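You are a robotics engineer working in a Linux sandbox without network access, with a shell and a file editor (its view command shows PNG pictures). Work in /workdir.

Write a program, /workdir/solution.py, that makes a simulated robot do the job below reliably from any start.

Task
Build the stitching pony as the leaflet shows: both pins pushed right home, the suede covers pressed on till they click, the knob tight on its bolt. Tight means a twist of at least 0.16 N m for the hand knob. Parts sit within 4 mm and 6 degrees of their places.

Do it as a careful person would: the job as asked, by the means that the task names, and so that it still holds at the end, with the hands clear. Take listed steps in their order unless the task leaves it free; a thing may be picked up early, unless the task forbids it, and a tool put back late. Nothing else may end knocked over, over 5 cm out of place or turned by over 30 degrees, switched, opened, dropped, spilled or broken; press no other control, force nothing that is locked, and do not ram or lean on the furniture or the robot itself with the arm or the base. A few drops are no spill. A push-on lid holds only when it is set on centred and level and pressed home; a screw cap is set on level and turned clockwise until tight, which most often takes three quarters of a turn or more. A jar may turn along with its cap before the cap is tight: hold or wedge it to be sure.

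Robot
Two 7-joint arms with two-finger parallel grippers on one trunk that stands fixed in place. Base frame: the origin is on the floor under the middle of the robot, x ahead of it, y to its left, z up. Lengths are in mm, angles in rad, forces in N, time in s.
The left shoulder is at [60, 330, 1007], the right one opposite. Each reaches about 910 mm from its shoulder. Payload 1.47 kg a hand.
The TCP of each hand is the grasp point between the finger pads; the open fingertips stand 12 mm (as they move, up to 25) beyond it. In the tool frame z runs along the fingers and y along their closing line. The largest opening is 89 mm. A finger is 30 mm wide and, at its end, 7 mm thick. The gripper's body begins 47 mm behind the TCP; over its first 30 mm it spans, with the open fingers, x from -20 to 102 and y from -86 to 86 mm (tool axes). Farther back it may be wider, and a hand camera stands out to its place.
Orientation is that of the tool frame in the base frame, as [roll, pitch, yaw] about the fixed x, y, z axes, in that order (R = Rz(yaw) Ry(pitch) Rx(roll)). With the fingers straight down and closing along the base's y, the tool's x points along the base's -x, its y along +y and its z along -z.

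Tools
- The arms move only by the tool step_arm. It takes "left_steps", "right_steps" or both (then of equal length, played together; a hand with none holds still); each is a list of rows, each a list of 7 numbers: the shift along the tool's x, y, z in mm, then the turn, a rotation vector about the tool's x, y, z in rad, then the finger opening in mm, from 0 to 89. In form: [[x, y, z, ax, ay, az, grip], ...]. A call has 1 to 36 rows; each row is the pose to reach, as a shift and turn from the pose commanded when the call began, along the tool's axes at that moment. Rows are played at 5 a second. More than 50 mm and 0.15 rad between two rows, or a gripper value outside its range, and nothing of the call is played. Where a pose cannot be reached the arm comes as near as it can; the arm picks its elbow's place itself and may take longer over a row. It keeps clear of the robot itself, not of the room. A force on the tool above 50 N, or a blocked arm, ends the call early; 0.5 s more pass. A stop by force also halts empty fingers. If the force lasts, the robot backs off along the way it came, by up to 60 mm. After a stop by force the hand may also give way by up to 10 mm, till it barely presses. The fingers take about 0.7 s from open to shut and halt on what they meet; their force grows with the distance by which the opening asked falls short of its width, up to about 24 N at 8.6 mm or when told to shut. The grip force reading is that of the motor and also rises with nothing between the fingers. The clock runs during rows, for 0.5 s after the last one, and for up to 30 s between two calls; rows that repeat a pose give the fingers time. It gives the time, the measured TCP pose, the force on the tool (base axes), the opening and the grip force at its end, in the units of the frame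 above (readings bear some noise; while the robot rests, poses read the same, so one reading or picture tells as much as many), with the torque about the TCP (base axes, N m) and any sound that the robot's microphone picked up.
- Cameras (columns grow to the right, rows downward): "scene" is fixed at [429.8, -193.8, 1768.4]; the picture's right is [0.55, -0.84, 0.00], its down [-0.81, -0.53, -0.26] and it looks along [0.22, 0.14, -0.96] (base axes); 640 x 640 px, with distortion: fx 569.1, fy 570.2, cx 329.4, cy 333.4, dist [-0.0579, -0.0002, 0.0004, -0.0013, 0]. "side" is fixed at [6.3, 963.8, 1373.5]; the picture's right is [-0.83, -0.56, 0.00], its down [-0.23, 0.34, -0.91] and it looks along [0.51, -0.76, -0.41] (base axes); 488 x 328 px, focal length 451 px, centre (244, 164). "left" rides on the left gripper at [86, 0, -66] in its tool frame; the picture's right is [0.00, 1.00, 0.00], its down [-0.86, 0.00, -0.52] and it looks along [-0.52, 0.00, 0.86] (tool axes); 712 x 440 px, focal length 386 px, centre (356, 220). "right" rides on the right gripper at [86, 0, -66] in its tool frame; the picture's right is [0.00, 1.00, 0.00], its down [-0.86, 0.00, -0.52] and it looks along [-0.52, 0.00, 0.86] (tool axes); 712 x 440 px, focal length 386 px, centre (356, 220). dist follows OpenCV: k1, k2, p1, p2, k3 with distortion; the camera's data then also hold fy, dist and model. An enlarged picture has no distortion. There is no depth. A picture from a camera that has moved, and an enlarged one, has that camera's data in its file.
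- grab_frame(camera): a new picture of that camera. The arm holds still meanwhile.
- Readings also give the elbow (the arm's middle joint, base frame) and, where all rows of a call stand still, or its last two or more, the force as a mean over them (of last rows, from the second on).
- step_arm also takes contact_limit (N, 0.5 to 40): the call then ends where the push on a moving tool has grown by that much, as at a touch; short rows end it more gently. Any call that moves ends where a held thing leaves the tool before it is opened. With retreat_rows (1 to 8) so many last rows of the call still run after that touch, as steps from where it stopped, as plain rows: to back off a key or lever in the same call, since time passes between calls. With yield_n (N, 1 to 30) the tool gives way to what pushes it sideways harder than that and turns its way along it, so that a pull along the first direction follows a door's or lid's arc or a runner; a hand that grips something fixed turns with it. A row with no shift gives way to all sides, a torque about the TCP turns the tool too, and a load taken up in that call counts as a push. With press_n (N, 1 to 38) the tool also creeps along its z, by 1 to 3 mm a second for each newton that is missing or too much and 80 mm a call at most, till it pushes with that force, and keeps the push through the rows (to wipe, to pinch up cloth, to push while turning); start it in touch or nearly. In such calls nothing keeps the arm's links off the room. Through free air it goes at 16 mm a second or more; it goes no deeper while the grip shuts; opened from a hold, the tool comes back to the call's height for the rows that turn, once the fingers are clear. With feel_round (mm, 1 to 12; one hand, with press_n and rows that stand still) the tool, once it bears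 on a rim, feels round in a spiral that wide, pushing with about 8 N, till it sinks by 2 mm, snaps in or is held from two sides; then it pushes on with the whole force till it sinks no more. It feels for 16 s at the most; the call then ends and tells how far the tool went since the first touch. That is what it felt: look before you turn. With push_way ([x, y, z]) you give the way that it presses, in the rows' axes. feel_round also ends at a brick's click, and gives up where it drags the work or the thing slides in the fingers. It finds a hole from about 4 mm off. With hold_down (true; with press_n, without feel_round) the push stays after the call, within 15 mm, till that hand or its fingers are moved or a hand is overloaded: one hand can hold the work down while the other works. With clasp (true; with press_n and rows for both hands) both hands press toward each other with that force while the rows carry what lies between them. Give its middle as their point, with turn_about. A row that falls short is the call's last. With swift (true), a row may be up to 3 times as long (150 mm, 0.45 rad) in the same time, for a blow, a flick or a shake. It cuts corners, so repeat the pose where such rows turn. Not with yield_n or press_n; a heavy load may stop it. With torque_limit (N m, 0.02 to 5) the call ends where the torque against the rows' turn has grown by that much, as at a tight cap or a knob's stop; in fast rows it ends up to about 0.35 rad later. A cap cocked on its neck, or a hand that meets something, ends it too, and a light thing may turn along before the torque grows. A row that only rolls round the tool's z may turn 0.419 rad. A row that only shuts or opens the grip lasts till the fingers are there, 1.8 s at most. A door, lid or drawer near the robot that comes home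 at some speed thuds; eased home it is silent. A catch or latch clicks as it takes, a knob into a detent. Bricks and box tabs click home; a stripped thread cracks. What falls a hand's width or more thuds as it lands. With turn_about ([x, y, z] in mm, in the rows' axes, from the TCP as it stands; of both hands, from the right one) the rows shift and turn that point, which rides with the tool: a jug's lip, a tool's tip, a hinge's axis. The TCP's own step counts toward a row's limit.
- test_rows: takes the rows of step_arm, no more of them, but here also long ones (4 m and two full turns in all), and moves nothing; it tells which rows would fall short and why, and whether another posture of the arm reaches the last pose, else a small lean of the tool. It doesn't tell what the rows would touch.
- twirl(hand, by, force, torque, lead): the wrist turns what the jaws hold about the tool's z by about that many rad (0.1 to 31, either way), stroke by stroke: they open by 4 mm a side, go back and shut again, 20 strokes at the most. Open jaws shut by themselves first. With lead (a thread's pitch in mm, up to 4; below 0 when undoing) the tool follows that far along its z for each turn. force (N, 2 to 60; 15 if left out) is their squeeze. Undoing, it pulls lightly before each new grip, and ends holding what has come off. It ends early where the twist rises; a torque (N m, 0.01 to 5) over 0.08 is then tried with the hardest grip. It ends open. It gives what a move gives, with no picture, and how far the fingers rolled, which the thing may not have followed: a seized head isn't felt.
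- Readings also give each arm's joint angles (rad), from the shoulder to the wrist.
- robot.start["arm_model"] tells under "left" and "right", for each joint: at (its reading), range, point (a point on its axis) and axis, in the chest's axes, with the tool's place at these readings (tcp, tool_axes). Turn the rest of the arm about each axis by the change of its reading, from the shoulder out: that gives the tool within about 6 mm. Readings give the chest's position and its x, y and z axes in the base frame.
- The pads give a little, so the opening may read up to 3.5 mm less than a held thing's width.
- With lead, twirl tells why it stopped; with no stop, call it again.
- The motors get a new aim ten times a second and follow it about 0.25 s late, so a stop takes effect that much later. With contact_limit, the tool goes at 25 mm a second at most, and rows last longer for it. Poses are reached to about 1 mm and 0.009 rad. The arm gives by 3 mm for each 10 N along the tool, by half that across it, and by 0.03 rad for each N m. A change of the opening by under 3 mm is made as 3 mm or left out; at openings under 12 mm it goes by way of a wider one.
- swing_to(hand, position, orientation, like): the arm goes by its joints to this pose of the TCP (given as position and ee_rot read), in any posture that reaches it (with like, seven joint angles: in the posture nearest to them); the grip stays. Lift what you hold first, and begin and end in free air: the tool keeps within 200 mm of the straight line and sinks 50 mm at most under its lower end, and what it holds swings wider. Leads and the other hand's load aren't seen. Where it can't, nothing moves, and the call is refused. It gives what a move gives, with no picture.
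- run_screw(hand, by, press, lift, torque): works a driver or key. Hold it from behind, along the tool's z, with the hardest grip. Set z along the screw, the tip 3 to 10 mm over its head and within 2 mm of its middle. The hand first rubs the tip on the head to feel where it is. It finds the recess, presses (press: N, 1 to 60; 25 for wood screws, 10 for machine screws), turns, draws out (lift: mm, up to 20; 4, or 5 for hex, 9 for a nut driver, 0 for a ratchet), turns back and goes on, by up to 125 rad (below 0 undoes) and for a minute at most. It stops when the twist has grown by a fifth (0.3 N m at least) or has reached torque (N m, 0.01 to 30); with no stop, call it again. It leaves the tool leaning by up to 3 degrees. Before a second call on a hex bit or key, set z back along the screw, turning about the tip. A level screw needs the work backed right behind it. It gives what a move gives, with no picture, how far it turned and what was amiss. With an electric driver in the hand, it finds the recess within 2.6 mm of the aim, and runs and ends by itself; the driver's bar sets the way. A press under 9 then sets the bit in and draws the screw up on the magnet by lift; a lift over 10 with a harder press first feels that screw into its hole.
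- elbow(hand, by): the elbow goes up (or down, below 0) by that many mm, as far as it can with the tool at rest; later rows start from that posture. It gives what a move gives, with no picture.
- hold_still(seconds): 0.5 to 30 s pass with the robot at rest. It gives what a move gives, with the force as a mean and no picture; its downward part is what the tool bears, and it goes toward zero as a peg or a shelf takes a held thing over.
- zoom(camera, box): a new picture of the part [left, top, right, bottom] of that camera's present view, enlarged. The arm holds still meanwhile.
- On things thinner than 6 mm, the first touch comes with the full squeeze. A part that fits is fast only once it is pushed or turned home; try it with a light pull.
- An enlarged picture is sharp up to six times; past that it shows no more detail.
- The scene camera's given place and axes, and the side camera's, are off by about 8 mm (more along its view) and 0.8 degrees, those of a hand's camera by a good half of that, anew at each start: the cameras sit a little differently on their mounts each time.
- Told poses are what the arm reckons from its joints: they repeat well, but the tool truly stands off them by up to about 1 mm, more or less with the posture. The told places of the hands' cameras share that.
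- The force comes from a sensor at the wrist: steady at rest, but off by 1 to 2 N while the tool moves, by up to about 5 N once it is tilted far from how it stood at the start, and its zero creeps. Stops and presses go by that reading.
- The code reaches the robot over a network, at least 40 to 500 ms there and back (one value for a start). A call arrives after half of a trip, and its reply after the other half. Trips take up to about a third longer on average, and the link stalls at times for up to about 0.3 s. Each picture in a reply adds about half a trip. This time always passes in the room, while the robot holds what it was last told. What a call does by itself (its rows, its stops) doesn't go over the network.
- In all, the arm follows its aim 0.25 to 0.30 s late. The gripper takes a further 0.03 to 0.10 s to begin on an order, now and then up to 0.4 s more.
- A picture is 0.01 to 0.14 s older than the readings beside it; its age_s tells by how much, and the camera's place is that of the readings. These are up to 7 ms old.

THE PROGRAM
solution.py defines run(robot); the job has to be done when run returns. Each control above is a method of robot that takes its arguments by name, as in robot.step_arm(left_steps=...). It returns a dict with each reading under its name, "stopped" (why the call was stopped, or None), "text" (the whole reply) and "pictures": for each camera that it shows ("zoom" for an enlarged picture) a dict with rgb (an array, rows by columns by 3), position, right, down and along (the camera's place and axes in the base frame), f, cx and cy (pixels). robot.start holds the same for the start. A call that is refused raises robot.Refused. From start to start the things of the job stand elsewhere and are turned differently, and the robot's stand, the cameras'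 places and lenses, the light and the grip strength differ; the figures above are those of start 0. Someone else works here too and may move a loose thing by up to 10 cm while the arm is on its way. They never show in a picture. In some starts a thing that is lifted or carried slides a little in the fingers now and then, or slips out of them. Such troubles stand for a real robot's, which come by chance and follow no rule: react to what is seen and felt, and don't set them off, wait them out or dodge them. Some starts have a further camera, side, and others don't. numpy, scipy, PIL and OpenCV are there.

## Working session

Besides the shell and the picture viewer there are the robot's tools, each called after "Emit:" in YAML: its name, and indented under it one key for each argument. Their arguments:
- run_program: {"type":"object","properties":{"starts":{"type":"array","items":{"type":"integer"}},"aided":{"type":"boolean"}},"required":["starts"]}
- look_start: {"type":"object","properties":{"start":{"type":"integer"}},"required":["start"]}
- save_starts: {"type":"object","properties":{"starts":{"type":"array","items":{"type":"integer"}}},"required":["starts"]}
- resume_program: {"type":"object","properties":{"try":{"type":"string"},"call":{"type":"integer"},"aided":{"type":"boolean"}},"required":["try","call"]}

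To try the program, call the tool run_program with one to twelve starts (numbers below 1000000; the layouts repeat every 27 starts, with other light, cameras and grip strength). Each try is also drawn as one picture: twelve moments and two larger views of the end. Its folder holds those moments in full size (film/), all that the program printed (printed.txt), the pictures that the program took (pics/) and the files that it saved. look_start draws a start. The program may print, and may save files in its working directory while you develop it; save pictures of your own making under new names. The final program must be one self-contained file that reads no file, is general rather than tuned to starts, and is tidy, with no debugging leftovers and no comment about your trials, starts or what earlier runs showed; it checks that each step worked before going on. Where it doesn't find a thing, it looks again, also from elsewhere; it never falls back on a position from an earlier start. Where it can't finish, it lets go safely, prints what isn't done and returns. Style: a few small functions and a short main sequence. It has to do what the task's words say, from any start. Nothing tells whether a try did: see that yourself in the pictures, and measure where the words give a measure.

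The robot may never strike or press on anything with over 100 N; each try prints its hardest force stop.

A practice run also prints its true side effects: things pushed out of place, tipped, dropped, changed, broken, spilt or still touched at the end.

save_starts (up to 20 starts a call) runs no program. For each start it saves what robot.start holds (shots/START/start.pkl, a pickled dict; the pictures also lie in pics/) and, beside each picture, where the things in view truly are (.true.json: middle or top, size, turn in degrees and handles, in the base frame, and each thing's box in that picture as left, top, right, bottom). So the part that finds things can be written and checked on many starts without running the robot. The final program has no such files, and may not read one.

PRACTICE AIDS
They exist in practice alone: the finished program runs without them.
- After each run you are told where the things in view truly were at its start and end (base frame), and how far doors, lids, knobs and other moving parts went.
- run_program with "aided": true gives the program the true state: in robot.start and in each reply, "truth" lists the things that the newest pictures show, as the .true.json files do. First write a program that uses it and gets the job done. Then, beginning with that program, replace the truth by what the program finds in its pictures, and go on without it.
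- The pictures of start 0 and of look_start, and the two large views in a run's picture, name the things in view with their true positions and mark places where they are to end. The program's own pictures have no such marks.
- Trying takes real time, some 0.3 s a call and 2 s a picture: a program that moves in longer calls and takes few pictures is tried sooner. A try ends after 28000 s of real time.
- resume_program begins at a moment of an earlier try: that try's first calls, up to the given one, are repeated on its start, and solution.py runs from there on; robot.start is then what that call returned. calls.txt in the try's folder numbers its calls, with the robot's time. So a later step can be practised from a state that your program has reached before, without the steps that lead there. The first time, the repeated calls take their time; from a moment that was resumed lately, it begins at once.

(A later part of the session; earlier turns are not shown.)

```bash
cd /workdir; cat src/f_arms.py src/g_grasps.py
```

```text
# ---------------------------------------------------------------- the arms

class Trouble(Exception):
    """A step didn't work."""


class Refusal(Trouble):
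    """The robot wouldn't carry out a call."""


class Cell:
    """The robot's last readings and what is known of the things on the table."""

    def __init__(self, robot):
        self.robot, self.state, self.things, self.snapping = robot, dict(robot.start), [], None
        self.front = 0
        self.left, self.right = self.arms = Arm(self, "left"), Arm(self, "right")
        self.left.other, self.right.other = self.right, self.left
        self.scene, self.random = View(robot.start["pictures"]["scene"], lens()), np.random.default_rng(0)

    def call(self, control, **arguments):
        try:
            reply = getattr(self.robot, control)(**arguments)
        except self.robot.Refused as refusal:
            raise Refusal(f"{control} was refused: {refusal}") from None
        self.state.update(reply)
        if self.snapping and "heard: snap" in reply["text"]:
            self.snapping.fast = True
        return reply

    def known(self, *but):
        return [thing for thing in self.things if thing.sure and thing not in but]

    def loose(self, *kinds):
        return [thing for thing in self.things if thing.kind in kinds and thing.place is None]

    def built(self, *kinds):
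        return [thing for thing in self.things if thing.kind in kinds and thing.place is not None]

    def riders(self, thing):
        return self.built(*RESTS) if thing.kind == "base" else []

    def looks_of(self, thing):
        """A copy of the thing to look for, in one piece with what is built on it, and the other things that may hide it."""
        riders = self.riders(thing)
        return Thing(thing.kind, thing.T, self.pony if riders else None), self.known(thing, *riders)

    def add(self, part, place):
        """Note that a part is built."""
        part.place = place
        parts = [(inv(self.base.T) @ thing.T, thing.shape) for thing in self.built("base", *RESTS)]
        self.pony = Shape([apply(T, hull.points) for T, shape in parts for hull in shape.hulls],
                          [(apply(T, loop), T[:3, :3] @ normal) for T, shape in parts for loop, normal in shape.marks])

    def move(self, thing, T):
        """Note a thing's new pose; what is built on it goes with it."""
        for rider in self.riders(thing):
            rider.T = T @ inv(thing.T) @ rider.T
        thing.T = T

    def picture(self, middle, radius):
        """What the fixed camera sees round a point."""
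        pixel, depth = self.scene.project(middle)
        half = radius * self.scene.f / depth
        corners = np.clip([pixel - half, pixel + half], 0, self.scene.levels[0].shape[1::-1])
        picture = self.call("zoom", camera="scene", box=corners.astype(int).ravel().tolist())["pictures"]["zoom"]
        return View(picture, self.scene.lens, self.left.body() + self.right.body())


class Arm:
    def __init__(self, cell, name):
        self.cell, self.name, self.lens = cell, name, lens()
        self.chain = Chain(cell.state["arm_model"][name], cell.state["chest position"])
        self.grip, self.load, self.hold, self.span, self.claim = 89.0, None, None, None, []
        self.T = self.aim = self.reading()
        self.mount = inv(self.T) @ View(cell.state["pictures"][name], self.lens).told

    def read(self, key):
        return np.array(self.cell.state[f"{self.name}_{key}"])

    def reading(self):
        return pose(Rotation.from_euler("xyz", self.read("ee_rot")).as_matrix(), self.read("position"))

    @property
    def joints(self):
        return self.read("joint angles")

    @property
    def width(self):
        return int(np.clip(self.read("width").round(), 0, 89))

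    def body(self):
        balls = Balls(self.chain.forward(self.joints)[1], Chain.RADII)
        return [Thing("arm", np.eye(4), balls), Thing("palm", self.T, palm(self.width)), Thing("fingers", self.T, fingers(self.width))]

    def reserve(self, *poses):
        """Keep the other arm out of the room that this one needs to go to these poses."""
        self.claim = [part.at(shift(T[:3, 3] - self.T[:3, 3]) @ part.T) for T in poses for part in self.body()]

    def obstacles(self, *but):
        return self.cell.known(self.load, *but) + self.other.body() + self.other.claim

    def carry(self, thing):
        self.load, self.hold = thing, thing and inv(self.T) @ thing.T

    def settle(self, T):
        """Note where the tool is, and with it the load, unless that has slipped out."""
        self.T = T
        if self.load:
            self.load.T = T @ self.hold
            if self.width < max(self.span - 6, self.span / 2):
                lost, self.load, self.span = self.load, None, None
                lost.sure = False
                raise Trouble(f"the {lost.kind} slipped out of the {self.name} hand")

    def step(self, poses, **options):
        """Play the poses in one call. Gives the reason if that ended early."""
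        start, end = self.aim, poses[-1]
        rows = [[*D[:3, 3].tolist(), *rotvec(D).tolist(), self.grip] for D in inv(start) @ poses]
        reply = self.cell.call("step_arm", **{self.name + "_steps": rows}, **options)
        T, way, stopped = self.reading(), end[:3, 3] - start[:3, 3], reply["stopped"]
        if stopped and "row's line" in stopped:
            self.aim = blend(start, end, (T[:3, 3] - start[:3, 3]) @ way / (way @ way + 1e-9))
        elif stopped or "press_n" in options or norm(T[:3, 3] - end[:3, 3]) > 6 or norm(rotvec(inv(T) @ end)) > 0.05:
            self.aim, stopped = T, stopped or "out of reach" in reply["text"] and "a pose was out of reach"
        elif end is not start:
            self.aim = blend(end, T, 0.3)
        if reply["stopped"]:
            self.other.aim = self.other.reading()
        self.settle(T)
        return stopped

    def play(self, poses, **options):
        for chunk in np.array_split(poses, (len(poses) + 35) // 36):
            if stopped := self.step(chunk, **options):
                return stopped

    def line(self, T, pace=35, **options):
        """Move straight to the pose, by so many mm a row, but only as far as the wrist stays clear."""
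        D = inv(self.aim) @ T
        count = int(max(norm(D[:3, 3]) / pace, norm(rotvec(D)) / 0.12)) + 1
        poses = np.array([blend(self.aim, T, k / count) for k in range(count + 1)])
        wrist = carry(poses @ inv(self.aim), self.chain.forward(self.joints)[1][6:])
        room = (gap(wrist, self.cell.known(self.load), 70) - Chain.RADII[6:]).min(1)
        free = poses[np.minimum.accumulate(room) >= min(room[0] - 0.5, 1)][1:]
        stopped = self.play(free, **options) if len(free) else None
        return stopped or ("the wrist has no room" if len(free) < count else None)

    def open(self, width):
        if width != self.grip:
            self.grip = float(width)
            self.step([self.aim])

    def posture(self, poses, obstacles):
        """The price and joint angles of the best posture at the first pose from which the other poses can follow."""
        prices, later = np.zeros(1), None
        for T in poses[::-1]:
            joints = self.chain.inverse(T)[::2]
            if not len(joints):
                return np.inf, None
            balls = self.chain.forward(joints)[1]
            room = (gap(balls, obstacles, 110) - Chain.RADII).min(1)
            own = self.chain.awkwardness(joints, balls) + np.where(room > 4, np.maximum(40 - room, 0) / 15, np.inf)
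            prices = own / len(poses) + (0 if later is None else (prices + 2 * cdist(joints, later, "chebyshev") ** 2).min(1))
            later = joints
        best = (prices + 0.08 * np.abs(later - self.joints).sum(1)).argmin()
        return prices[best], later[best]

    def room(self, tools, obstacles):
        """The least gap between the hand or its load and the obstacles, at each of these poses."""
        points = hand_points(self.width, 14)
        if self.load:
            points = np.r_[points, apply(self.hold, self.load.shape.spread(10))]
        return gap(carry(tools, points), obstacles).min(1)

    def clearance(self, joints, obstacles):
        """Per posture: the room to the obstacles and to the other hand, and how far a load is over the table and below a safe height."""
        tools, balls = self.chain.forward(joints)
        room = np.minimum(self.room(tools, obstacles), (gap(balls, obstacles, 100) - Chain.RADII).min(1))
        berth = gap(carry(tools, hand_points(self.width, 24)), self.other.body()[1:], 80, False).min(1)
        return np.c_[room, berth, tools[:, 0, 3] - self.cell.front, TABLE + 280 - tools[:, 2, 3]]

    def route(self, goal):
        """Postures that lead to the goal with room to spare all the way."""
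        start, obstacles, random = self.joints, self.obstacles(), self.cell.random
        ends = self.clearance(np.array([start, goal]), obstacles)

        @functools.cache
        def free(a, b, wish):
            joints = np.linspace(nodes[a], nodes[b], int(np.abs(nodes[b] - nodes[a]).max() / 0.04) + 4)
            away = np.array([np.abs(joints - end).max(1) for end in (start, goal)])[..., None]
            needed = np.minimum((ends[:, None] - 2 + 1.3 * wish[0] * away).min(0)[:, :len(wish)], wish)
            return all((self.clearance(joints[k::4], obstacles)[:, :len(wish)] >= needed[k::4]).all() for k in (2, 0, 1, 3))

        nodes, blocked = [start, goal, self.chain.rest], collections.defaultdict(list)
        for end, lift in itertools.product((start, goal, (start + goal) / 2), ((0, 0, 50), (0, 0, 120), (0, 0, 200), (-90, 0, 220))):
            found = self.chain.inverse(shift(lift) @ self.chain.forward(end)[0])
            nodes += list(found[np.argsort(norm(found - end, axis=1))[:1]])
        wishes = [(22, 55, 0, 0)] * 2 + [(22, 55, 0)] * 2 if self.load else []
        for wish, spread in zip(wishes + [(22, 55)] * 3 + [(12,)] * 3, itertools.cycle((0.2, 0.35, 0.6, 0.8))):
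            lengths = cdist(nodes, nodes) + 0.3
            for _ in range(60):
                for a, b in blocked[wish]:
                    lengths[a, b] = lengths[b, a] = np.inf
                route, before = [0], dijkstra(lengths, indices=1, return_predecessors=True)[1]
                while before[route[-1]] >= 0:
                    route.append(before[route[-1]])
                if route[-1] != 1:
                    break
                bad = next((edge for edge in zip(route, route[1:]) if not free(*edge, wish)), None)
                if not bad:
                    return [nodes[k] for k in route]
                blocked[wish].append(bad)
            more = start + random.random((60, 1)) * (goal - start) + random.normal(0, spread, (60, 7))
            more = more[self.chain.allows(more)]
            nodes += list(more[(self.clearance(more, obstacles)[:, :len(wish)] >= np.add(wish, 7)).all(1)][:12]) if len(more) else []
        raise Trouble(f"the {self.name} arm finds no free way")

    def trace(self, goal):
        """The tool's poses, a row apart, on the way of the joints to a posture."""
        tools = self.chain.forward(np.linspace(self.joints, goal, 200))[0]
        turns = np.arccos(np.clip((np.einsum("nij,nij->n", tools[1:, :3, :3], tools[:-1, :3, :3]) - 1) / 2, -1, 1))
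        lengths = np.maximum(norm(np.diff(tools[:, :3, 3], axis=0), axis=1) / 44, turns / 0.125)
        lengths = np.cumsum(np.maximum(lengths, np.abs(goal - self.joints).max() / 199 / 0.18))
        return tools[np.searchsorted(lengths, np.linspace(0, lengths[-1], int(lengths[-1]) + 2))]

    def legs(self, route):
        """Postures along the route, so close that the tool goes nearly straight between them and the robot seeks no way of its own."""
        for a, b in zip(route, route[1:]):
            points = self.chain.forward(np.linspace(a, b, 9))[0][:, :3, 3]
            bow = points - np.linspace(points[0], points[-1], 9)
            yield from np.linspace(a, b, int(np.sqrt(max(norm(bow, axis=1).max() / 70, -bow[:, 2].min() / 20))) + 2)[1:]

    def swing(self, goal):
        """Travel to a posture by the joints; where that is refused, lead the tool along the same way."""
        for joints in self.legs(self.route(goal)):
            T = self.chain.forward(joints)[0]
            try:
                stopped = self.cell.call("swing_to", hand=self.name, position=T[:3, 3].tolist(), like=joints.tolist(),
                                         orientation=Rotation.from_matrix(T[:3, :3]).as_euler("xyz").tolist())["stopped"]
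                self.aim = self.reading()
                self.settle(self.aim)
            except Refusal:
                stopped = self.play(self.trace(joints))
            if stopped:
                raise Trouble(f"the {self.name} arm was stopped: {stopped}")

    def go(self, *poses, but=()):
        """Travel to the first pose, in a posture that also suits the others."""
        price, joints = self.posture(poses, self.obstacles(*but))
        if price == np.inf:
            raise Trouble(f"a pose is beyond the {self.name} arm")
        self.swing(joints)

    @property
    def parked(self):
        return norm(self.T[:3, 3] - self.chain.forward(self.chain.rest)[0][:3, 3]) < 30

    def park(self):
        if not self.parked:
            self.swing(self.chain.rest)

    def back_off(self):
        """Move a little way up or back, to where there is the most room."""
        ways = unit([Z, Z - 0.9 * self.T[:3, 2], -self.T[:3, 2]])
        way = max(ways, key=lambda way: self.room([shift(k * way) @ self.T for k in (4, 8, 15, 25, 50)], self.obstacles()).sum())
        self.line(shift(50 * way) @ self.aim, 5, contact_limit=15)

    def picture(self):
        view = View(self.cell.call("grab_frame", camera=self.name)["pictures"][self.name], self.lens)
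        self.settle(view.told @ inv(self.mount))
        view.blockers = self.body()[2:] + self.other.body()
        return view

    def look(self, target, distance, direction=Z):
        """Bring the camera to where it sees the target from about this distance and direction."""
        obstacles, options = self.obstacles(), []
        screens = [t for t in obstacles if t not in self.other.claim and gap(target, [t], table=False) > 5]
        sides = np.vstack([Z] + [ring(np.sin(a), np.cos(a), 16) for a in rad([15, 30, 45, 60, 75])])
        eyes = np.vstack([target + k * distance * sides for k in (1, 1.25, 1.6)])
        prices = 3 * norm(unit(eyes - target) - unit(direction), axis=1) + 2 * norm(eyes - target, axis=1) / distance
        prices += [5 * (not in_sight(target[None], eye, screens, 4)[0]) for eye in eyes]
        rolls = spins(12) @ turn(-0.15 * X) @ inv(CAMERA)
        tools = (np.array([frame(target - eye, X, eye) for eye in eyes])[:, None] @ rolls).reshape(-1, 4, 4)
        prices = np.repeat(prices, len(rolls)) + self.chain.strain(tools) + np.maximum(-tools[:, 2, 0], 0)
        prices += 0.15 * (3 - np.einsum("nij,ij->n", tools[:, :3, :3], self.T[:3, :3]))
        prices[gap(carry(tools, hand_points(self.width, 24)), obstacles).min(1) < 28] = np.inf
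        for k in np.argsort(prices)[:300]:
            if len(options) < 14 and prices[k] < np.inf:
                price, joints = self.posture([tools[k]], obstacles)
                if price < np.inf:
                    options.append((price + prices[k] + 0.3 * norm(joints - self.joints), joints))
        if not options:
            raise Trouble(f"the {self.name} camera finds no view")
        self.swing(min(options, key=lambda option: option[0])[1])
        return self.picture()


# ---------------------------------------------------------------- choosing grasps

def spins(count, middle=None):
    turns = [turn(2 * np.pi * k / count * Z) for k in range(count)]
    return np.array(turns + ([] if middle is None else [T @ turn(np.pi * X, middle * Z) for T in turns]))


def across(degrees):
    return turn(rad(degrees) * Z)[:3, 0]


SYMMETRIES = {"base": spins(1), "spacer": spins(2), "jaw": spins(1), "pin": spins(18), "cover": spins(2), "bolt": spins(4),
              "washer": spins(18, 0), "knob": spins(6), "post": spins(12, 35), "wax": spins(18), "reel": spins(12, 23)}

# Where a part can be pinched: the point, the closing line, the width and a price.
PINCHES = {
    "base": [((x, 0, 46), Y, 75.5, abs(x) / 15) for x in (-30, 0, 30)] + [((0, s * 31.5, 48), Y, 12, 3) for s in SIDES]
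            + [((s * 37.6, 0, 50), X, 12, 4) for s in SIDES],
    "spacer": [((0, 0, z), axis, width, 0) for z in (30, 46) for axis, width in ((Y, 50), (X, 30))] + [((0, 0, 28), Z, 56, 0)],
    "jaw": [((x, 0, z), Y, 50, abs(z - 105) / 50) for x, z in ((0, 65), (0, 90), (0, 115), (3, 140), (12, 160))]
           + [((0, y, 110), X, 16, 0.3) for y in (-15, 15)],
    "pin": [((0, 0, -11), Y, 18, 0), ((0, 0, 20), Y, 8, 1), ((0, 0, 38), Y, 8, 2)],
    "cover": [((0, 0, 15), Y, 54.5, 0), ((0, 0, 15), X, 14.5, 0.3), ((0, 0, 12), Z, 24.4, 0.3)],
    "bolt": [((0, 0, -5.5), across(a), 22, 0) for a in range(0, 90, 15)] + [((0, 0, 35), across(a), 8, 1) for a in (0, 30, 60)],
    "washer": [((0, 0, 0), Y, 27.4, 0), ((11, 0, 0), Z, 5.6, 1)],
    "knob": [((0, 0, 19), axis, 35.8, 0) for axis in (X, Y)],
    "post": [((0, 0, z), Y, 10, 0) for z in (40, 58)],
    "wax": [((0, 0, 19), Y, 35.8, 0), ((0, 0, 21.5), Y, 35.8, 0.5)],
    "reel": [((0, 0, z), Y, 37, 0) for z in (23, 35)],
}
DEPTHS = {1.5: 4, 3.8: 1.2, 9: 0.3, 16: 0}
PLAY = 13
HOVER = 60


def opening(width):
    return int(min(width + PLAY, 89))


@functools.cache
def grasps(kind):
    """The tool poses in the part's frame at which the hand can come in and shut on it, with their widths and prices."""
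    shape, found = SHAPES[kind], []
    for (point, axis, width, price), angle, roll, depth, aside in itertools.product(
            PINCHES[kind], rad(np.arange(0, 360, 15)), spins(2), DEPTHS, (-12, -7, 0, 7, 12)):
        T = frame(axis, X if axis[2] else Z, point) @ turn(angle * Z) @ frame(X, -Y) @ roll @ shift(aside, 0, depth - fingertip(width))
        coming = carry([T, T @ shift(0, 0, -25), T @ shift(0, 0, -HOVER)], hand_points(opening(width), 8)).reshape(-1, 3)
        if shape.distance(coming).min() > 2.5 and shape.distance(apply(T, hand_points(round(width) + 2, 8))).min() > 0.3:
            found.append((T, width, price + DEPTHS[depth] + abs(aside) / 15))
    return tuple(np.array(column) for column in zip(*found))


class Station:
    """One arm's grasps on a part at one pose, which the part reaches or leaves by way of the given shift."""

    def __init__(self, arm, thing, T, way, choice=None):
        self.arm, self.way, self.stroke, self.obstacles = arm, way, 0, arm.cell.known(thing) + arm.other.claim
        local, self.widths, self.merits = choice or grasps(thing.kind)
        self.tools = (T @ SYMMETRIES[thing.kind])[:, None] @ local
        heights = (self.tools[..., 2, :3] @ palm(50).spread(40).T).min(-1) + self.tools[..., 2, 3] - TABLE
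        self.prices = np.where(heights > 0, arm.chain.strain(self.tools), np.inf)
        self.sifted, self.checked = np.zeros((2, *self.prices.shape), bool)
        self.tightness = np.zeros(self.prices.shape)

    def squeeze(self, index, tools, points):
        """Raise the price of these grasps by how closely the hand's points pass the obstacles."""
        room = gap(carry(tools, points), self.obstacles, 10).reshape(np.size(index), -1).min(1)
        tightness = np.maximum(3 / np.maximum(room, 0.4), self.tightness.flat[index])
        self.prices.flat[index] += np.where(room < 0.4, np.inf, tightness - self.tightness.flat[index])
        self.tightness.flat[index] = tightness

    def totals(self, other):
        return self.prices.min(0) + other.prices.min(0) + self.merits

    def sift(self, other):
        """Take a quick look at the room for the hand, for the grasps that might serve both stations."""
        fresh = (self.totals(other) < np.inf) & ~self.sifted
        for step, width in itertools.product((60, 20, 0), np.unique(self.widths)):
            some = np.flatnonzero(fresh & (self.prices < np.inf) & (self.widths == width))
            points = hand_points(opening(width), step) if step else fingertips(opening(width))
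            for chunk in np.array_split(some, len(some) // 500 + 1) if len(some) else ():
                self.squeeze(chunk, self.tools.reshape(-1, 4, 4)[chunk], points)
        self.sifted |= fresh

    def path(self, tool):
        """The tool's poses on coming in empty, on turning to and fro if it has a stroke, and on leaving with the part."""
        turns = [tool @ turn(share * self.stroke * Z) for share in (0.5, 1, 0.5, 0) if self.stroke]
        return [tool @ shift(0, 0, -HOVER), tool, *turns, shift(self.way) @ tool]

    def best(self, grasp):
        """The price and tool pose of the cheapest way to use the grasp, after a closer look at it."""
        index = self.prices[:, grasp].argmin(), grasp
        if not self.checked[index] and self.prices[index] < np.inf:
            self.checked[index], width = True, self.widths[grasp]
            hover, tool, *_, away = path = self.path(self.tools[index])
            flat = [np.ravel_multi_index(index, self.prices.shape)]
            self.squeeze(flat, [blend(tool, hover, k) for k in (0, 0.15, 0.4, 1)], hand_points(opening(width), 4))
            self.squeeze(flat, [blend(tool, away, k) for k in (0, 0.2, 0.5, 1)], hand_points(round(width), 4))
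            swept = [T @ turn(angle * Z) for angle in np.arange(0, self.stroke + 0.1, 0.2) for T in (hover, tool)]
            wide = gap(carry([*swept, away], palm(opening(width)).skin), self.obstacles).min()
            tight = self.prices[index] == np.inf or wide < 5
            self.prices[index] += np.inf if tight else 15 / wide + self.arm.posture(path, self.obstacles)[0]
        return self.prices[index], self.tools[index]


Plan = collections.namedtuple("Plan", "price arm width source start target end")


def cheapest(pairs):
    """The plan with the best grasp that serves both stations of one of the pairs, if there is any."""
    for a, b in pairs:
        a.sift(b)
        b.sift(a)
    best = None
    for count in range(300):
        a, b = min(pairs, key=lambda pair: pair[0].totals(pair[1]).min())
        grasp = a.totals(b).argmin()
        if a.totals(b)[grasp] >= (best.price - 0.6 - count / 30 if best else np.inf):
            break
        price, start = a.best(grasp)
        more, end = b.best(grasp) if price < np.inf else (0, None)
        if price + more + a.merits[grasp] < (best.price if best else np.inf):
            best = Plan(price + more + a.merits[grasp], a.arm, a.widths[grasp], a, start, b, end)
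    return best
```

```bash
cd /workdir; cat src/h_look.py src/i_seats.py
```

```text
# ---------------------------------------------------------------- looking at the table

WORKTOP = np.array([(330, 1000), (-750, 750)])
BOARDS = ("board", "jaw board", "parts board")
PARTS = ("jaw", "jaw", "spacer", "cover", "cover", "knob", "wax", "reel", "post", "washer", "pin", "pin", "bolt")


def around(point, radius):
    return point[:2, None] + (-radius, radius)


def boards(cell):
    """The two boards, the left one first."""
    return sorted(cell.loose(*BOARDS), key=lambda board: -board.middle[1])


def table_front(cell):
    """How near to the robot the table surely reaches, and its middle between the boards."""
    return min(apply(b.T, b.shape.corners)[:, 0].min() for b in boards(cell)), np.mean([b.middle[1] for b in boards(cell)])


def looks(arm, target, distance, directions):
    """The views from as many of the directions as the arm can reach."""
    views = []
    if arm.other.span is None:
        arm.other.park()
    for direction in directions:
        with contextlib.suppress(Trouble):
            views.append(arm.look(target, distance, np.array(direction)))
    return views


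def table_views(cell):
    for arm in cell.arms:
        arm.park()
    views = [cell.picture(thing.middle + 40 * X, 260) for thing in (*boards(cell), cell.base)]
    for arm, board, s in zip(cell.arms, boards(cell), SIDES):
        views += looks(arm, board.middle + (30, -30 * s, 20), 380, ((-0.9, 0.3 * s, 1), (0, 0.7 * s, 1), Z, (-0.3, -0.8 * s, 1)))
        views += looks(arm, cell.base.middle, 300, ((0, 0.2 * s, 1), (-0.9, 0, 1)))
    return views


def tile_views(cell):
    """All that the fixed camera sees of the table, piece by piece."""
    front, middle = table_front(cell)
    spots = box(front + np.array([130, 430]), middle + np.array([-480, -160, 160, 480]), (TABLE,))
    for arm in cell.arms:
        arm.park()
    return [cell.picture(spot, 230) for spot in spots if cell.scene.covers(cell.scene.project(spot)[0], -20)]


def nearer_arm(cell, thing):
    return cell.left if thing.middle[1] > table_front(cell)[1] / 2 else cell.right


def high_views(cell, thing):
    arm, spot = nearer_arm(cell, thing), np.r_[thing.middle[:2], TABLE]
    for each in cell.arms:
        each.park()
    return [cell.picture(spot, 260), *looks(arm, spot, 360, ((-0.7, 0, 1), (0, 0.6, 1), (0, -0.6, 1)))]


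def close_views(cell, thing):
    """Two views from different sides, one of them onto a face with holes."""
    arm = nearer_arm(cell, thing)
    home = unit((arm.chain.shoulder - thing.middle) * (1, 1, 0))
    faces = [s * thing.T[:3, :3] @ normal for _, normal in thing.shape.marks for s in SIDES]
    face = max([face for face in faces if abs(face[2]) < 0.7] or [home], key=lambda face: face @ home)
    side = np.cross(Z, face)
    distance = np.clip(2.7 * thing.shape.radius, 150, 280)
    directions = np.array([face + Z, 0.6 * np.sign(side @ home + 1e-6) * side - 0.2 * face + Z])
    return looks(arm, thing.middle, distance, directions + cell.random.normal(0, 0.12, (2, 3)))


def rough_layout(cell):
    """Find the big things in the fixed camera's picture. Till the parts are known, the arms keep above them all."""
    cell.things = [Thing("clutter", np.eye(4), Shape([box(*WORKTOP, (TABLE, TABLE + 200))], step=500))]
    for arm in cell.arms:
        arm.park()
    views, found = [cell.picture(np.array([600, 0, TABLE]), 5000)], []
    set_grey(views)
    for kind in ("board", "board", "base", "leaflet"):
        found.append(find(kind, views, WORKTOP + [[200 * (kind == "leaflet")], [0]], found, cell.random, searches=1)[0])
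    cell.things, cell.base = cell.things + found, found[2]
    cell.front, middle = table_front(cell)
    cell.things += [Thing("wall", shift(0, middle - 660, 0)), Thing("trunk", np.eye(4))]
    return views


def calibrate(things, views, reaches):
    """Correct the cameras' places by things that lie level on the table."""
    fit({**dict.fromkeys(things, LEVEL), **{view.lens: MOUNT for view in views}}, views, reaches)


def exact_layout(cell, views):
    """Measure the big things, and tell the boards apart."""
    for each in {view.lens for view in views}:
        set_grey([view for view in views if view.lens is each])
    plain, (leaflet,) = boards(cell), cell.loose("leaflet")
    calibrate((*plain, cell.base), views, (25, 18, 12, 8, 5, 3))
    cell.base, found = find("base", views, WORKTOP, [], cell.random, [cell.base])[0], []
    for kind in ("parts board", "jaw board"):
        hints = [Thing(kind, b.T @ S) for b in plain for S in spins(4) if all(norm(b.middle - t.middle) > 100 for t in found)]
        found.append(find(kind, views[::2], WORKTOP, found, cell.random, hints)[0])
    calibrate((*found, cell.base), views, (4, 3, 2, 1.2, 1.2))
    leaflet = find("leaflet", views, WORKTOP + [[200], [0]], found, cell.random, [leaflet], 1)[0]
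    cell.things = [cell.base, *found, leaflet, *cell.loose("wall", "trunk")]


def survey(cell):
    exact_layout(cell, views := rough_layout(cell) + table_views(cell))
    corners = np.vstack([apply(thing.T, thing.shape.corners) for thing in (cell.base, *boards(cell))])
    area = np.c_[corners.min(0) - 40, corners.max(0) + (140, 40, 0)][:2]
    for kind in PARTS:
        thing, share = find(kind, views[1:], area, cell.known(), cell.random)
        thing.sure = share > SURE
        cell.things.append(thing)
    for arm, s in zip(cell.arms[::-1], SIDES):
        views += looks(arm, cell.base.middle + 20 * Z, 150, ((-0.8, 0, 1), (0, -0.7 * s, 1), (0, 0.4 * s, 1)))
    calibrate((cell.base, *boards(cell)), views, (3, 2, 1.2, 1.2))
    return True


def held_near(cell, thing):
    """The thing as the boards' holders close to it would hold it."""
    held = [thing.at(board.T @ place) for kind, place, _ in HOLDERS.get(thing.kind, ()) for board in cell.loose(kind)]
    return [each for each in held if norm(each.middle - thing.middle) < 25]


def locate(cell, thing):
    """Make sure where a thing is: from close by, else from higher up round its last place, else over the whole table."""
    def search(views, area, searches):
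        copy, others = cell.looks_of(thing)
        return find(thing.kind, views, area, others, cell.random, [copy, *held_near(cell, copy)], searches)

    for wider in (None, high_views, tile_views, table_views)[not thing.sure:]:
        if wider:
            thing.sure = False
            found, share = search(wider(cell, thing), around(thing.middle, 220), 3) if wider is high_views else search(wider(cell), WORKTOP, 3)
            if share < 0.5:
                continue
            cell.move(thing, found.T)
            thing.sure = True
        found, share = search(close_views(cell, thing), around(thing.middle, 60), 1)
        if share > SURE:
            cradled = thing.kind == "bolt" and any(norm(held.middle - found.middle) < 5 for held in held_near(cell, found))
            return cell.move(thing, frame(found.T[:3, 2], Z, found.T[:3, 3]) if cradled else found.T)
    thing.sure = False
    raise Trouble(f"the {thing.kind} is nowhere to be seen")


# ---------------------------------------------------------------- where the parts go

# On the base: the place, the way in, how deep that is, the part that receives it and the one to hold against the push.
FITS = {
    "spacer": (shift(0, 0, 18), -Z, 40, "base", None),
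    "jaw": (shift(-23.3, 0, 26), -Z, 48, "base", None),
    "pin": (frame(X, Y, (-43.6, 12, 43)), X, 74, "base", "base"),
    "cover": (shift(-9.3, 0, 196.5), -Z, 20, "jaw", None),
    "bolt": (frame(X, Y, (-31.3, 0, 125)), X, 84.2, "jaw", "base"),
    "washer": (frame(X, Y, (34.1, 0, 125)), -X, 21.6, "bolt", "bolt"),
    "knob": (frame(X, Y, (46.5, 0, 125)), -X, 6.4, "bolt", "bolt"),
    "wax": (shift(100, 0, 6), -Z, 12, "base", None),
    "post": (shift(-100, 0, 6), -Z, 12, "base", None),
    "reel": (shift(-100, 0, 18), -Z, 58, "post", None)}
SPARE = {"washer": 3.3}  # how far the fingers may keep a part from its place
STANDOFF = 14
STROKE = rad(120)

# Where the boards hold parts: the board, the place on it and how deep that is.
HOLDERS = {
    "jaw": [("jaw board", shift(x, 85, 9) @ S, 28) for x in (-70, 20) for S in spins(2)],
    "pin": [("jaw board", frame(X, Z, (-75, -25, 25)), 6), ("parts board", frame(-X, Z, (69.7, -95, 25)), 6)],
    "bolt": [("jaw board", frame(X, Z, (-46, -95.3, 25)), 6)],
    "washer": [("parts board", frame(X, Z, (-75.5, -15, 23)), 7)]}

# Which of its own directions may point up when a part is set down for a new grasp, if not just z.
STANDS = {"spacer": (Z, -Z, X, Y), "cover": (Z, -Z, X), "pin": (X, Z), "bolt": (X, Z), "knob": (Z, -Z), "post": (Z, X)}


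class Seat:
    """A place for a part, on a carrier or else on the table. The host is the part that receives it."""

    def __init__(self, cell, kind, place, carrier=None, way=-Z, depth=0, host=None, steady=None, price=0):
        self.kind, self.place, self.carrier, self.way, self.depth = kind, place, carrier, way, depth
        self.host, self.steady, self.price = host or carrier, steady, price
        self.spare = SPARE.get(kind, 0) if host else 0
        self.arms = cell.arms if not steady else [cell.left if self.axis[1] < 0 else cell.right]

    @property
    def axis(self):
        return self.carrier.T[:3, :3] @ self.way if self.carrier else self.way

    @property
    def T(self):
        T = self.carrier.T @ self.place if self.carrier else self.place
        if self.host is self.carrier:
            return T
        off = apply(self.host.T @ inv(self.carrier.T @ self.host.place), self.mouth(T)) - self.mouth(T)
        return shift(off - (off @ self.axis) * self.axis) @ T

    def mouth(self, T):
        """Where the part first meets its host on the way to this pose."""
        return T[:3, 3] + self.axis * ((SHAPES[self.kind].corners @ T[:3, :3].T @ self.axis).max() - self.depth)

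    def short(self, thing):
        """How far the part stands out of the seat; infinite if it isn't in line with it."""
        short = (apply(self.T, thing.shape.middle) - thing.middle) @ self.axis
        stray = thing.shape.distance(apply(inv(self.T) @ shift(short * self.axis) @ thing.T, thing.shape.corners)).max()
        return short if stray < 6 and short > -14 else np.inf

    def station(self, arm, thing, choice=None, T=None):
        T = shift(-self.spare * self.axis) @ (self.T if T is None else T)
        station = Station(arm, thing, T, -(self.depth + STANDOFF) * self.axis, choice)
        if self.kind == "knob" and self.steady:
            off_axis = norm(np.cross(station.tools[..., :3, 3] - self.T[:3, 3], self.axis), axis=-1)
            station.prices[(off_axis > 1) | (station.tools[..., :3, 2] @ self.axis < 0.999)] = np.inf
            station.stroke = STROKE
        return station


def open_seats(cell, kind):
    """The places on the pony where a part of this kind is still missing."""
    place, way, depth, host, steady = FITS[kind]
    seats = []
    for S in spins(PARTS.count(kind)):
        if not any(np.allclose(thing.place, S @ place) for thing in cell.built(kind)):
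            hosts = sorted(cell.built(host), key=lambda thing: norm((thing.place - S @ place)[:3, 3]))
            seats.append(Seat(cell, kind, S @ place, cell.base, apply(S, way), depth, hosts[0], steady and cell.built(steady)[0]))
    return seats


def base_price(cell, T):
    """How ill a pose suits the base: it is best between the boards and across the robot, with the post's end to the left."""
    (front, middle), (post,), (x, y, z) = table_front(cell), cell.loose("post"), T[:3, 3]
    room = gap(apply(T, cell.base.shape.spread(6)), cell.known(cell.base), 20, False).min()
    askew = norm(rotvec(T @ turn(np.pi / 2 * Z))) + abs(z - TABLE) / 10
    return (abs(x - max(front + 75, 530)) / 25 + abs(y - middle) / 30 + 8 * askew + max(70 - abs(x - post.middle[0]), 0) / 20
            + (20 / room if room > 3 else 50))


def base_seats(cell):
    front, middle = table_front(cell)
    poses = [shift(max(front + 75, 530) + x, middle + y, TABLE) @ turn((yaw - np.pi / 2) * Z)
             for x, y, yaw in itertools.product(range(-20, 200, 10), range(-30, 31, 10), (0, -0.15, 0.15))]
    return sorted([Seat(cell, "base", T, price=base_price(cell, T)) for T in poses], key=lambda seat: seat.price)[:3]


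def standing(shape, up):
    """The pose in which the shape rests at the origin on the side opposite to up."""
    planes, weight = ConvexHull(shape.corners).equations, shape.skin.mean(0)
    down = planes[(planes[:, :3] @ up / -(planes[:, :3] @ weight + planes[:, 3])).argmin(), :3]
    T = inv(frame(-down, X + Y + Z, shape.middle))
    return shift(0, 0, -lowest(shape, T[None])[0]) @ T


def free_spots(cell, thing):
    """Points on the table or on a board, in different regions, each with the radius of the free room round it."""
    front, middle = table_front(cell)
    origin, free = np.array([front, middle - 500]), np.pad(np.ones((240, 498), np.uint8), 1)
    for other in cell.known(thing):
        for k, hull in enumerate(other.shape.hulls):
            outline = cv2.convexHull(((apply(other.T, hull.points)[:, :2] - origin)[:, ::-1] / 2).astype(np.int32))
            cv2.drawContours(free, [outline], 0, 0, 1 if other.kind in BOARDS and k == 0 else cv2.FILLED)
    room = 2 * cv2.distanceTransform(free, cv2.DIST_L2, 5).ravel()
    points = origin + 2 * np.indices(free.shape).reshape(2, -1).T
    anchors = [(540, middle + y) for y in (-330, -180, 180, 330)] + [(660, middle + y) for y in (-130, 0, 130)]
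    for k in {(np.minimum(room, 65) - norm(points - anchor, axis=1) / 4).argmax() for anchor in anchors}:
        on_board = gap(np.r_[points[k], TABLE + 4], boards(cell), table=False) < 0
        yield np.r_[points[k], TABLE + 9 * on_board], room[k]


def stages(cell, thing):
    """Seats where a part can wait for a new grasp."""
    if thing is cell.base:
        return base_seats(cell)
    seats, spots = [], list(free_spots(cell, thing))
    for up in STANDS.get(thing.kind, (Z,)):
        T = standing(thing.shape, up)
        radius = norm(apply(T, thing.shape.corners)[:, :2], axis=1).max()
        tippy = apply(T, thing.shape.corners)[:, 2].max() / radius / 2
        seats += [Seat(cell, thing.kind, shift(spot) @ S @ T, price=tippy + 60 / room)
                  for spot, room in spots if room > radius + 6 for S in spins(12)]
    for kind, place, depth in HOLDERS.get(thing.kind, ()):
        seat = Seat(cell, thing.kind, place, cell.loose(kind)[0], depth=depth)
        if seat.short(thing) > 5 and gap(apply(seat.T, thing.shape.skin), cell.known(thing, seat.carrier), table=False).min() > 4:
            seats.append(seat)
    return seats


def plan_via_stage(cell, thing, starts, ends):
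    """A plan that sets the part down so that a second grasp can serve one of the end stations, or at least is likelier to."""
    def outlook(seat):
        there, on = (min([(offers[seat][s.arm] + s.prices.min(0)).min() for s in stations], default=0) for stations in (starts, ends))
        return seat.price + there + min(on, 12 + sum(min(offer.min(), 5) for offer in offers[seat].values()))

    seats, fallback = stages(cell, thing), None
    offers = {seat: {arm: seat.station(arm, thing).prices.min(0) + grasps(thing.kind)[2] for arm in cell.arms} for seat in seats}
    for seat in seats:
        seat.price += cell.random.random()
    for _ in range(min(len(seats), 16)):
        seats.remove(seat := min(seats, key=outlook))
        stations = {arm: seat.station(arm, thing) for arm in cell.arms}
        if plan := cheapest([(start, stations[start.arm]) for start in starts]):
            if not ends or cheapest([(stations[end.arm], end) for end in ends]):
                return plan, seat
            fallback = fallback or (plan, seat)
        for other in seats:
            other.price += norm(apply(other.T, thing.shape.middle) - apply(seat.T, thing.shape.middle)) < 30
    return fallback


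def way_out(thing, seats):
    """The shift that frees a part: back along its way in if it is part way into a seat, else upward."""
    for seat in seats:
        if seat.short(thing) < seat.depth:
            return -(seat.depth + STANDOFF - seat.short(thing)) * seat.axis
    return 60 * Z


def plan_move(cell, thing, seats):
    """A plan that takes the part to the first of the seats that one grasp can serve, else to a stage, and that seat."""
    starts = {arm: Station(arm, thing, thing.T, way_out(thing, seats)) for arm in cell.arms}
    ends = [[seat.station(arm, thing) for arm in seat.arms] for seat in seats]
    for seat, stations in zip(seats, ends):
        if plan := cheapest([(starts[end.arm], end) for end in stations]):
            return plan, seat
    return plan_via_stage(cell, thing, list(starts.values()), ends and ends[0])


def burden(cell, thing):
    """A loose part that lies on this one, if there is any."""
    rising = carry([shift(0, 0, z) @ thing.T for z in (6, 12, 20, 30)], thing.shape.skin)
    for other in cell.loose(*RESTS):
        if other is not thing and other.sure and gap(rising, [other], table=False).min() < min(gap(apply(thing.T, thing.shape.skin), [other], table=False).min() - 1, -2):
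            return other


def neighbour(cell, thing):
    """A loose part that stands close to this one, if there is any."""
    near = [other for other in cell.loose(*RESTS) if other is not thing and other.sure
            and gap(apply(thing.T, thing.shape.skin), [other], 40, False).min() < 35]
    return near[cell.random.integers(len(near))] if near else None


def next_part(cell, kind):
    """The loose part of this kind to take next, and the open seats in the order that leaves its twin the nearer one."""
    def rank(thing):
        entered = any(seat.short(thing) < seat.depth for seat in seats)
        return not entered, not thing.sure, bool(burden(cell, thing)), thing.T[2, 2] > 0.995, -thing.T[2, 0]

    seats = open_seats(cell, kind)
    thing, *twins = sorted(cell.loose(kind), key=rank)
    sign, point = (-1, twins[0].middle) if twins and twins[0].sure else (1, thing.middle)
    return thing, sorted(seats, key=lambda seat: sign * norm(seat.T[:3, 3] - point))
```

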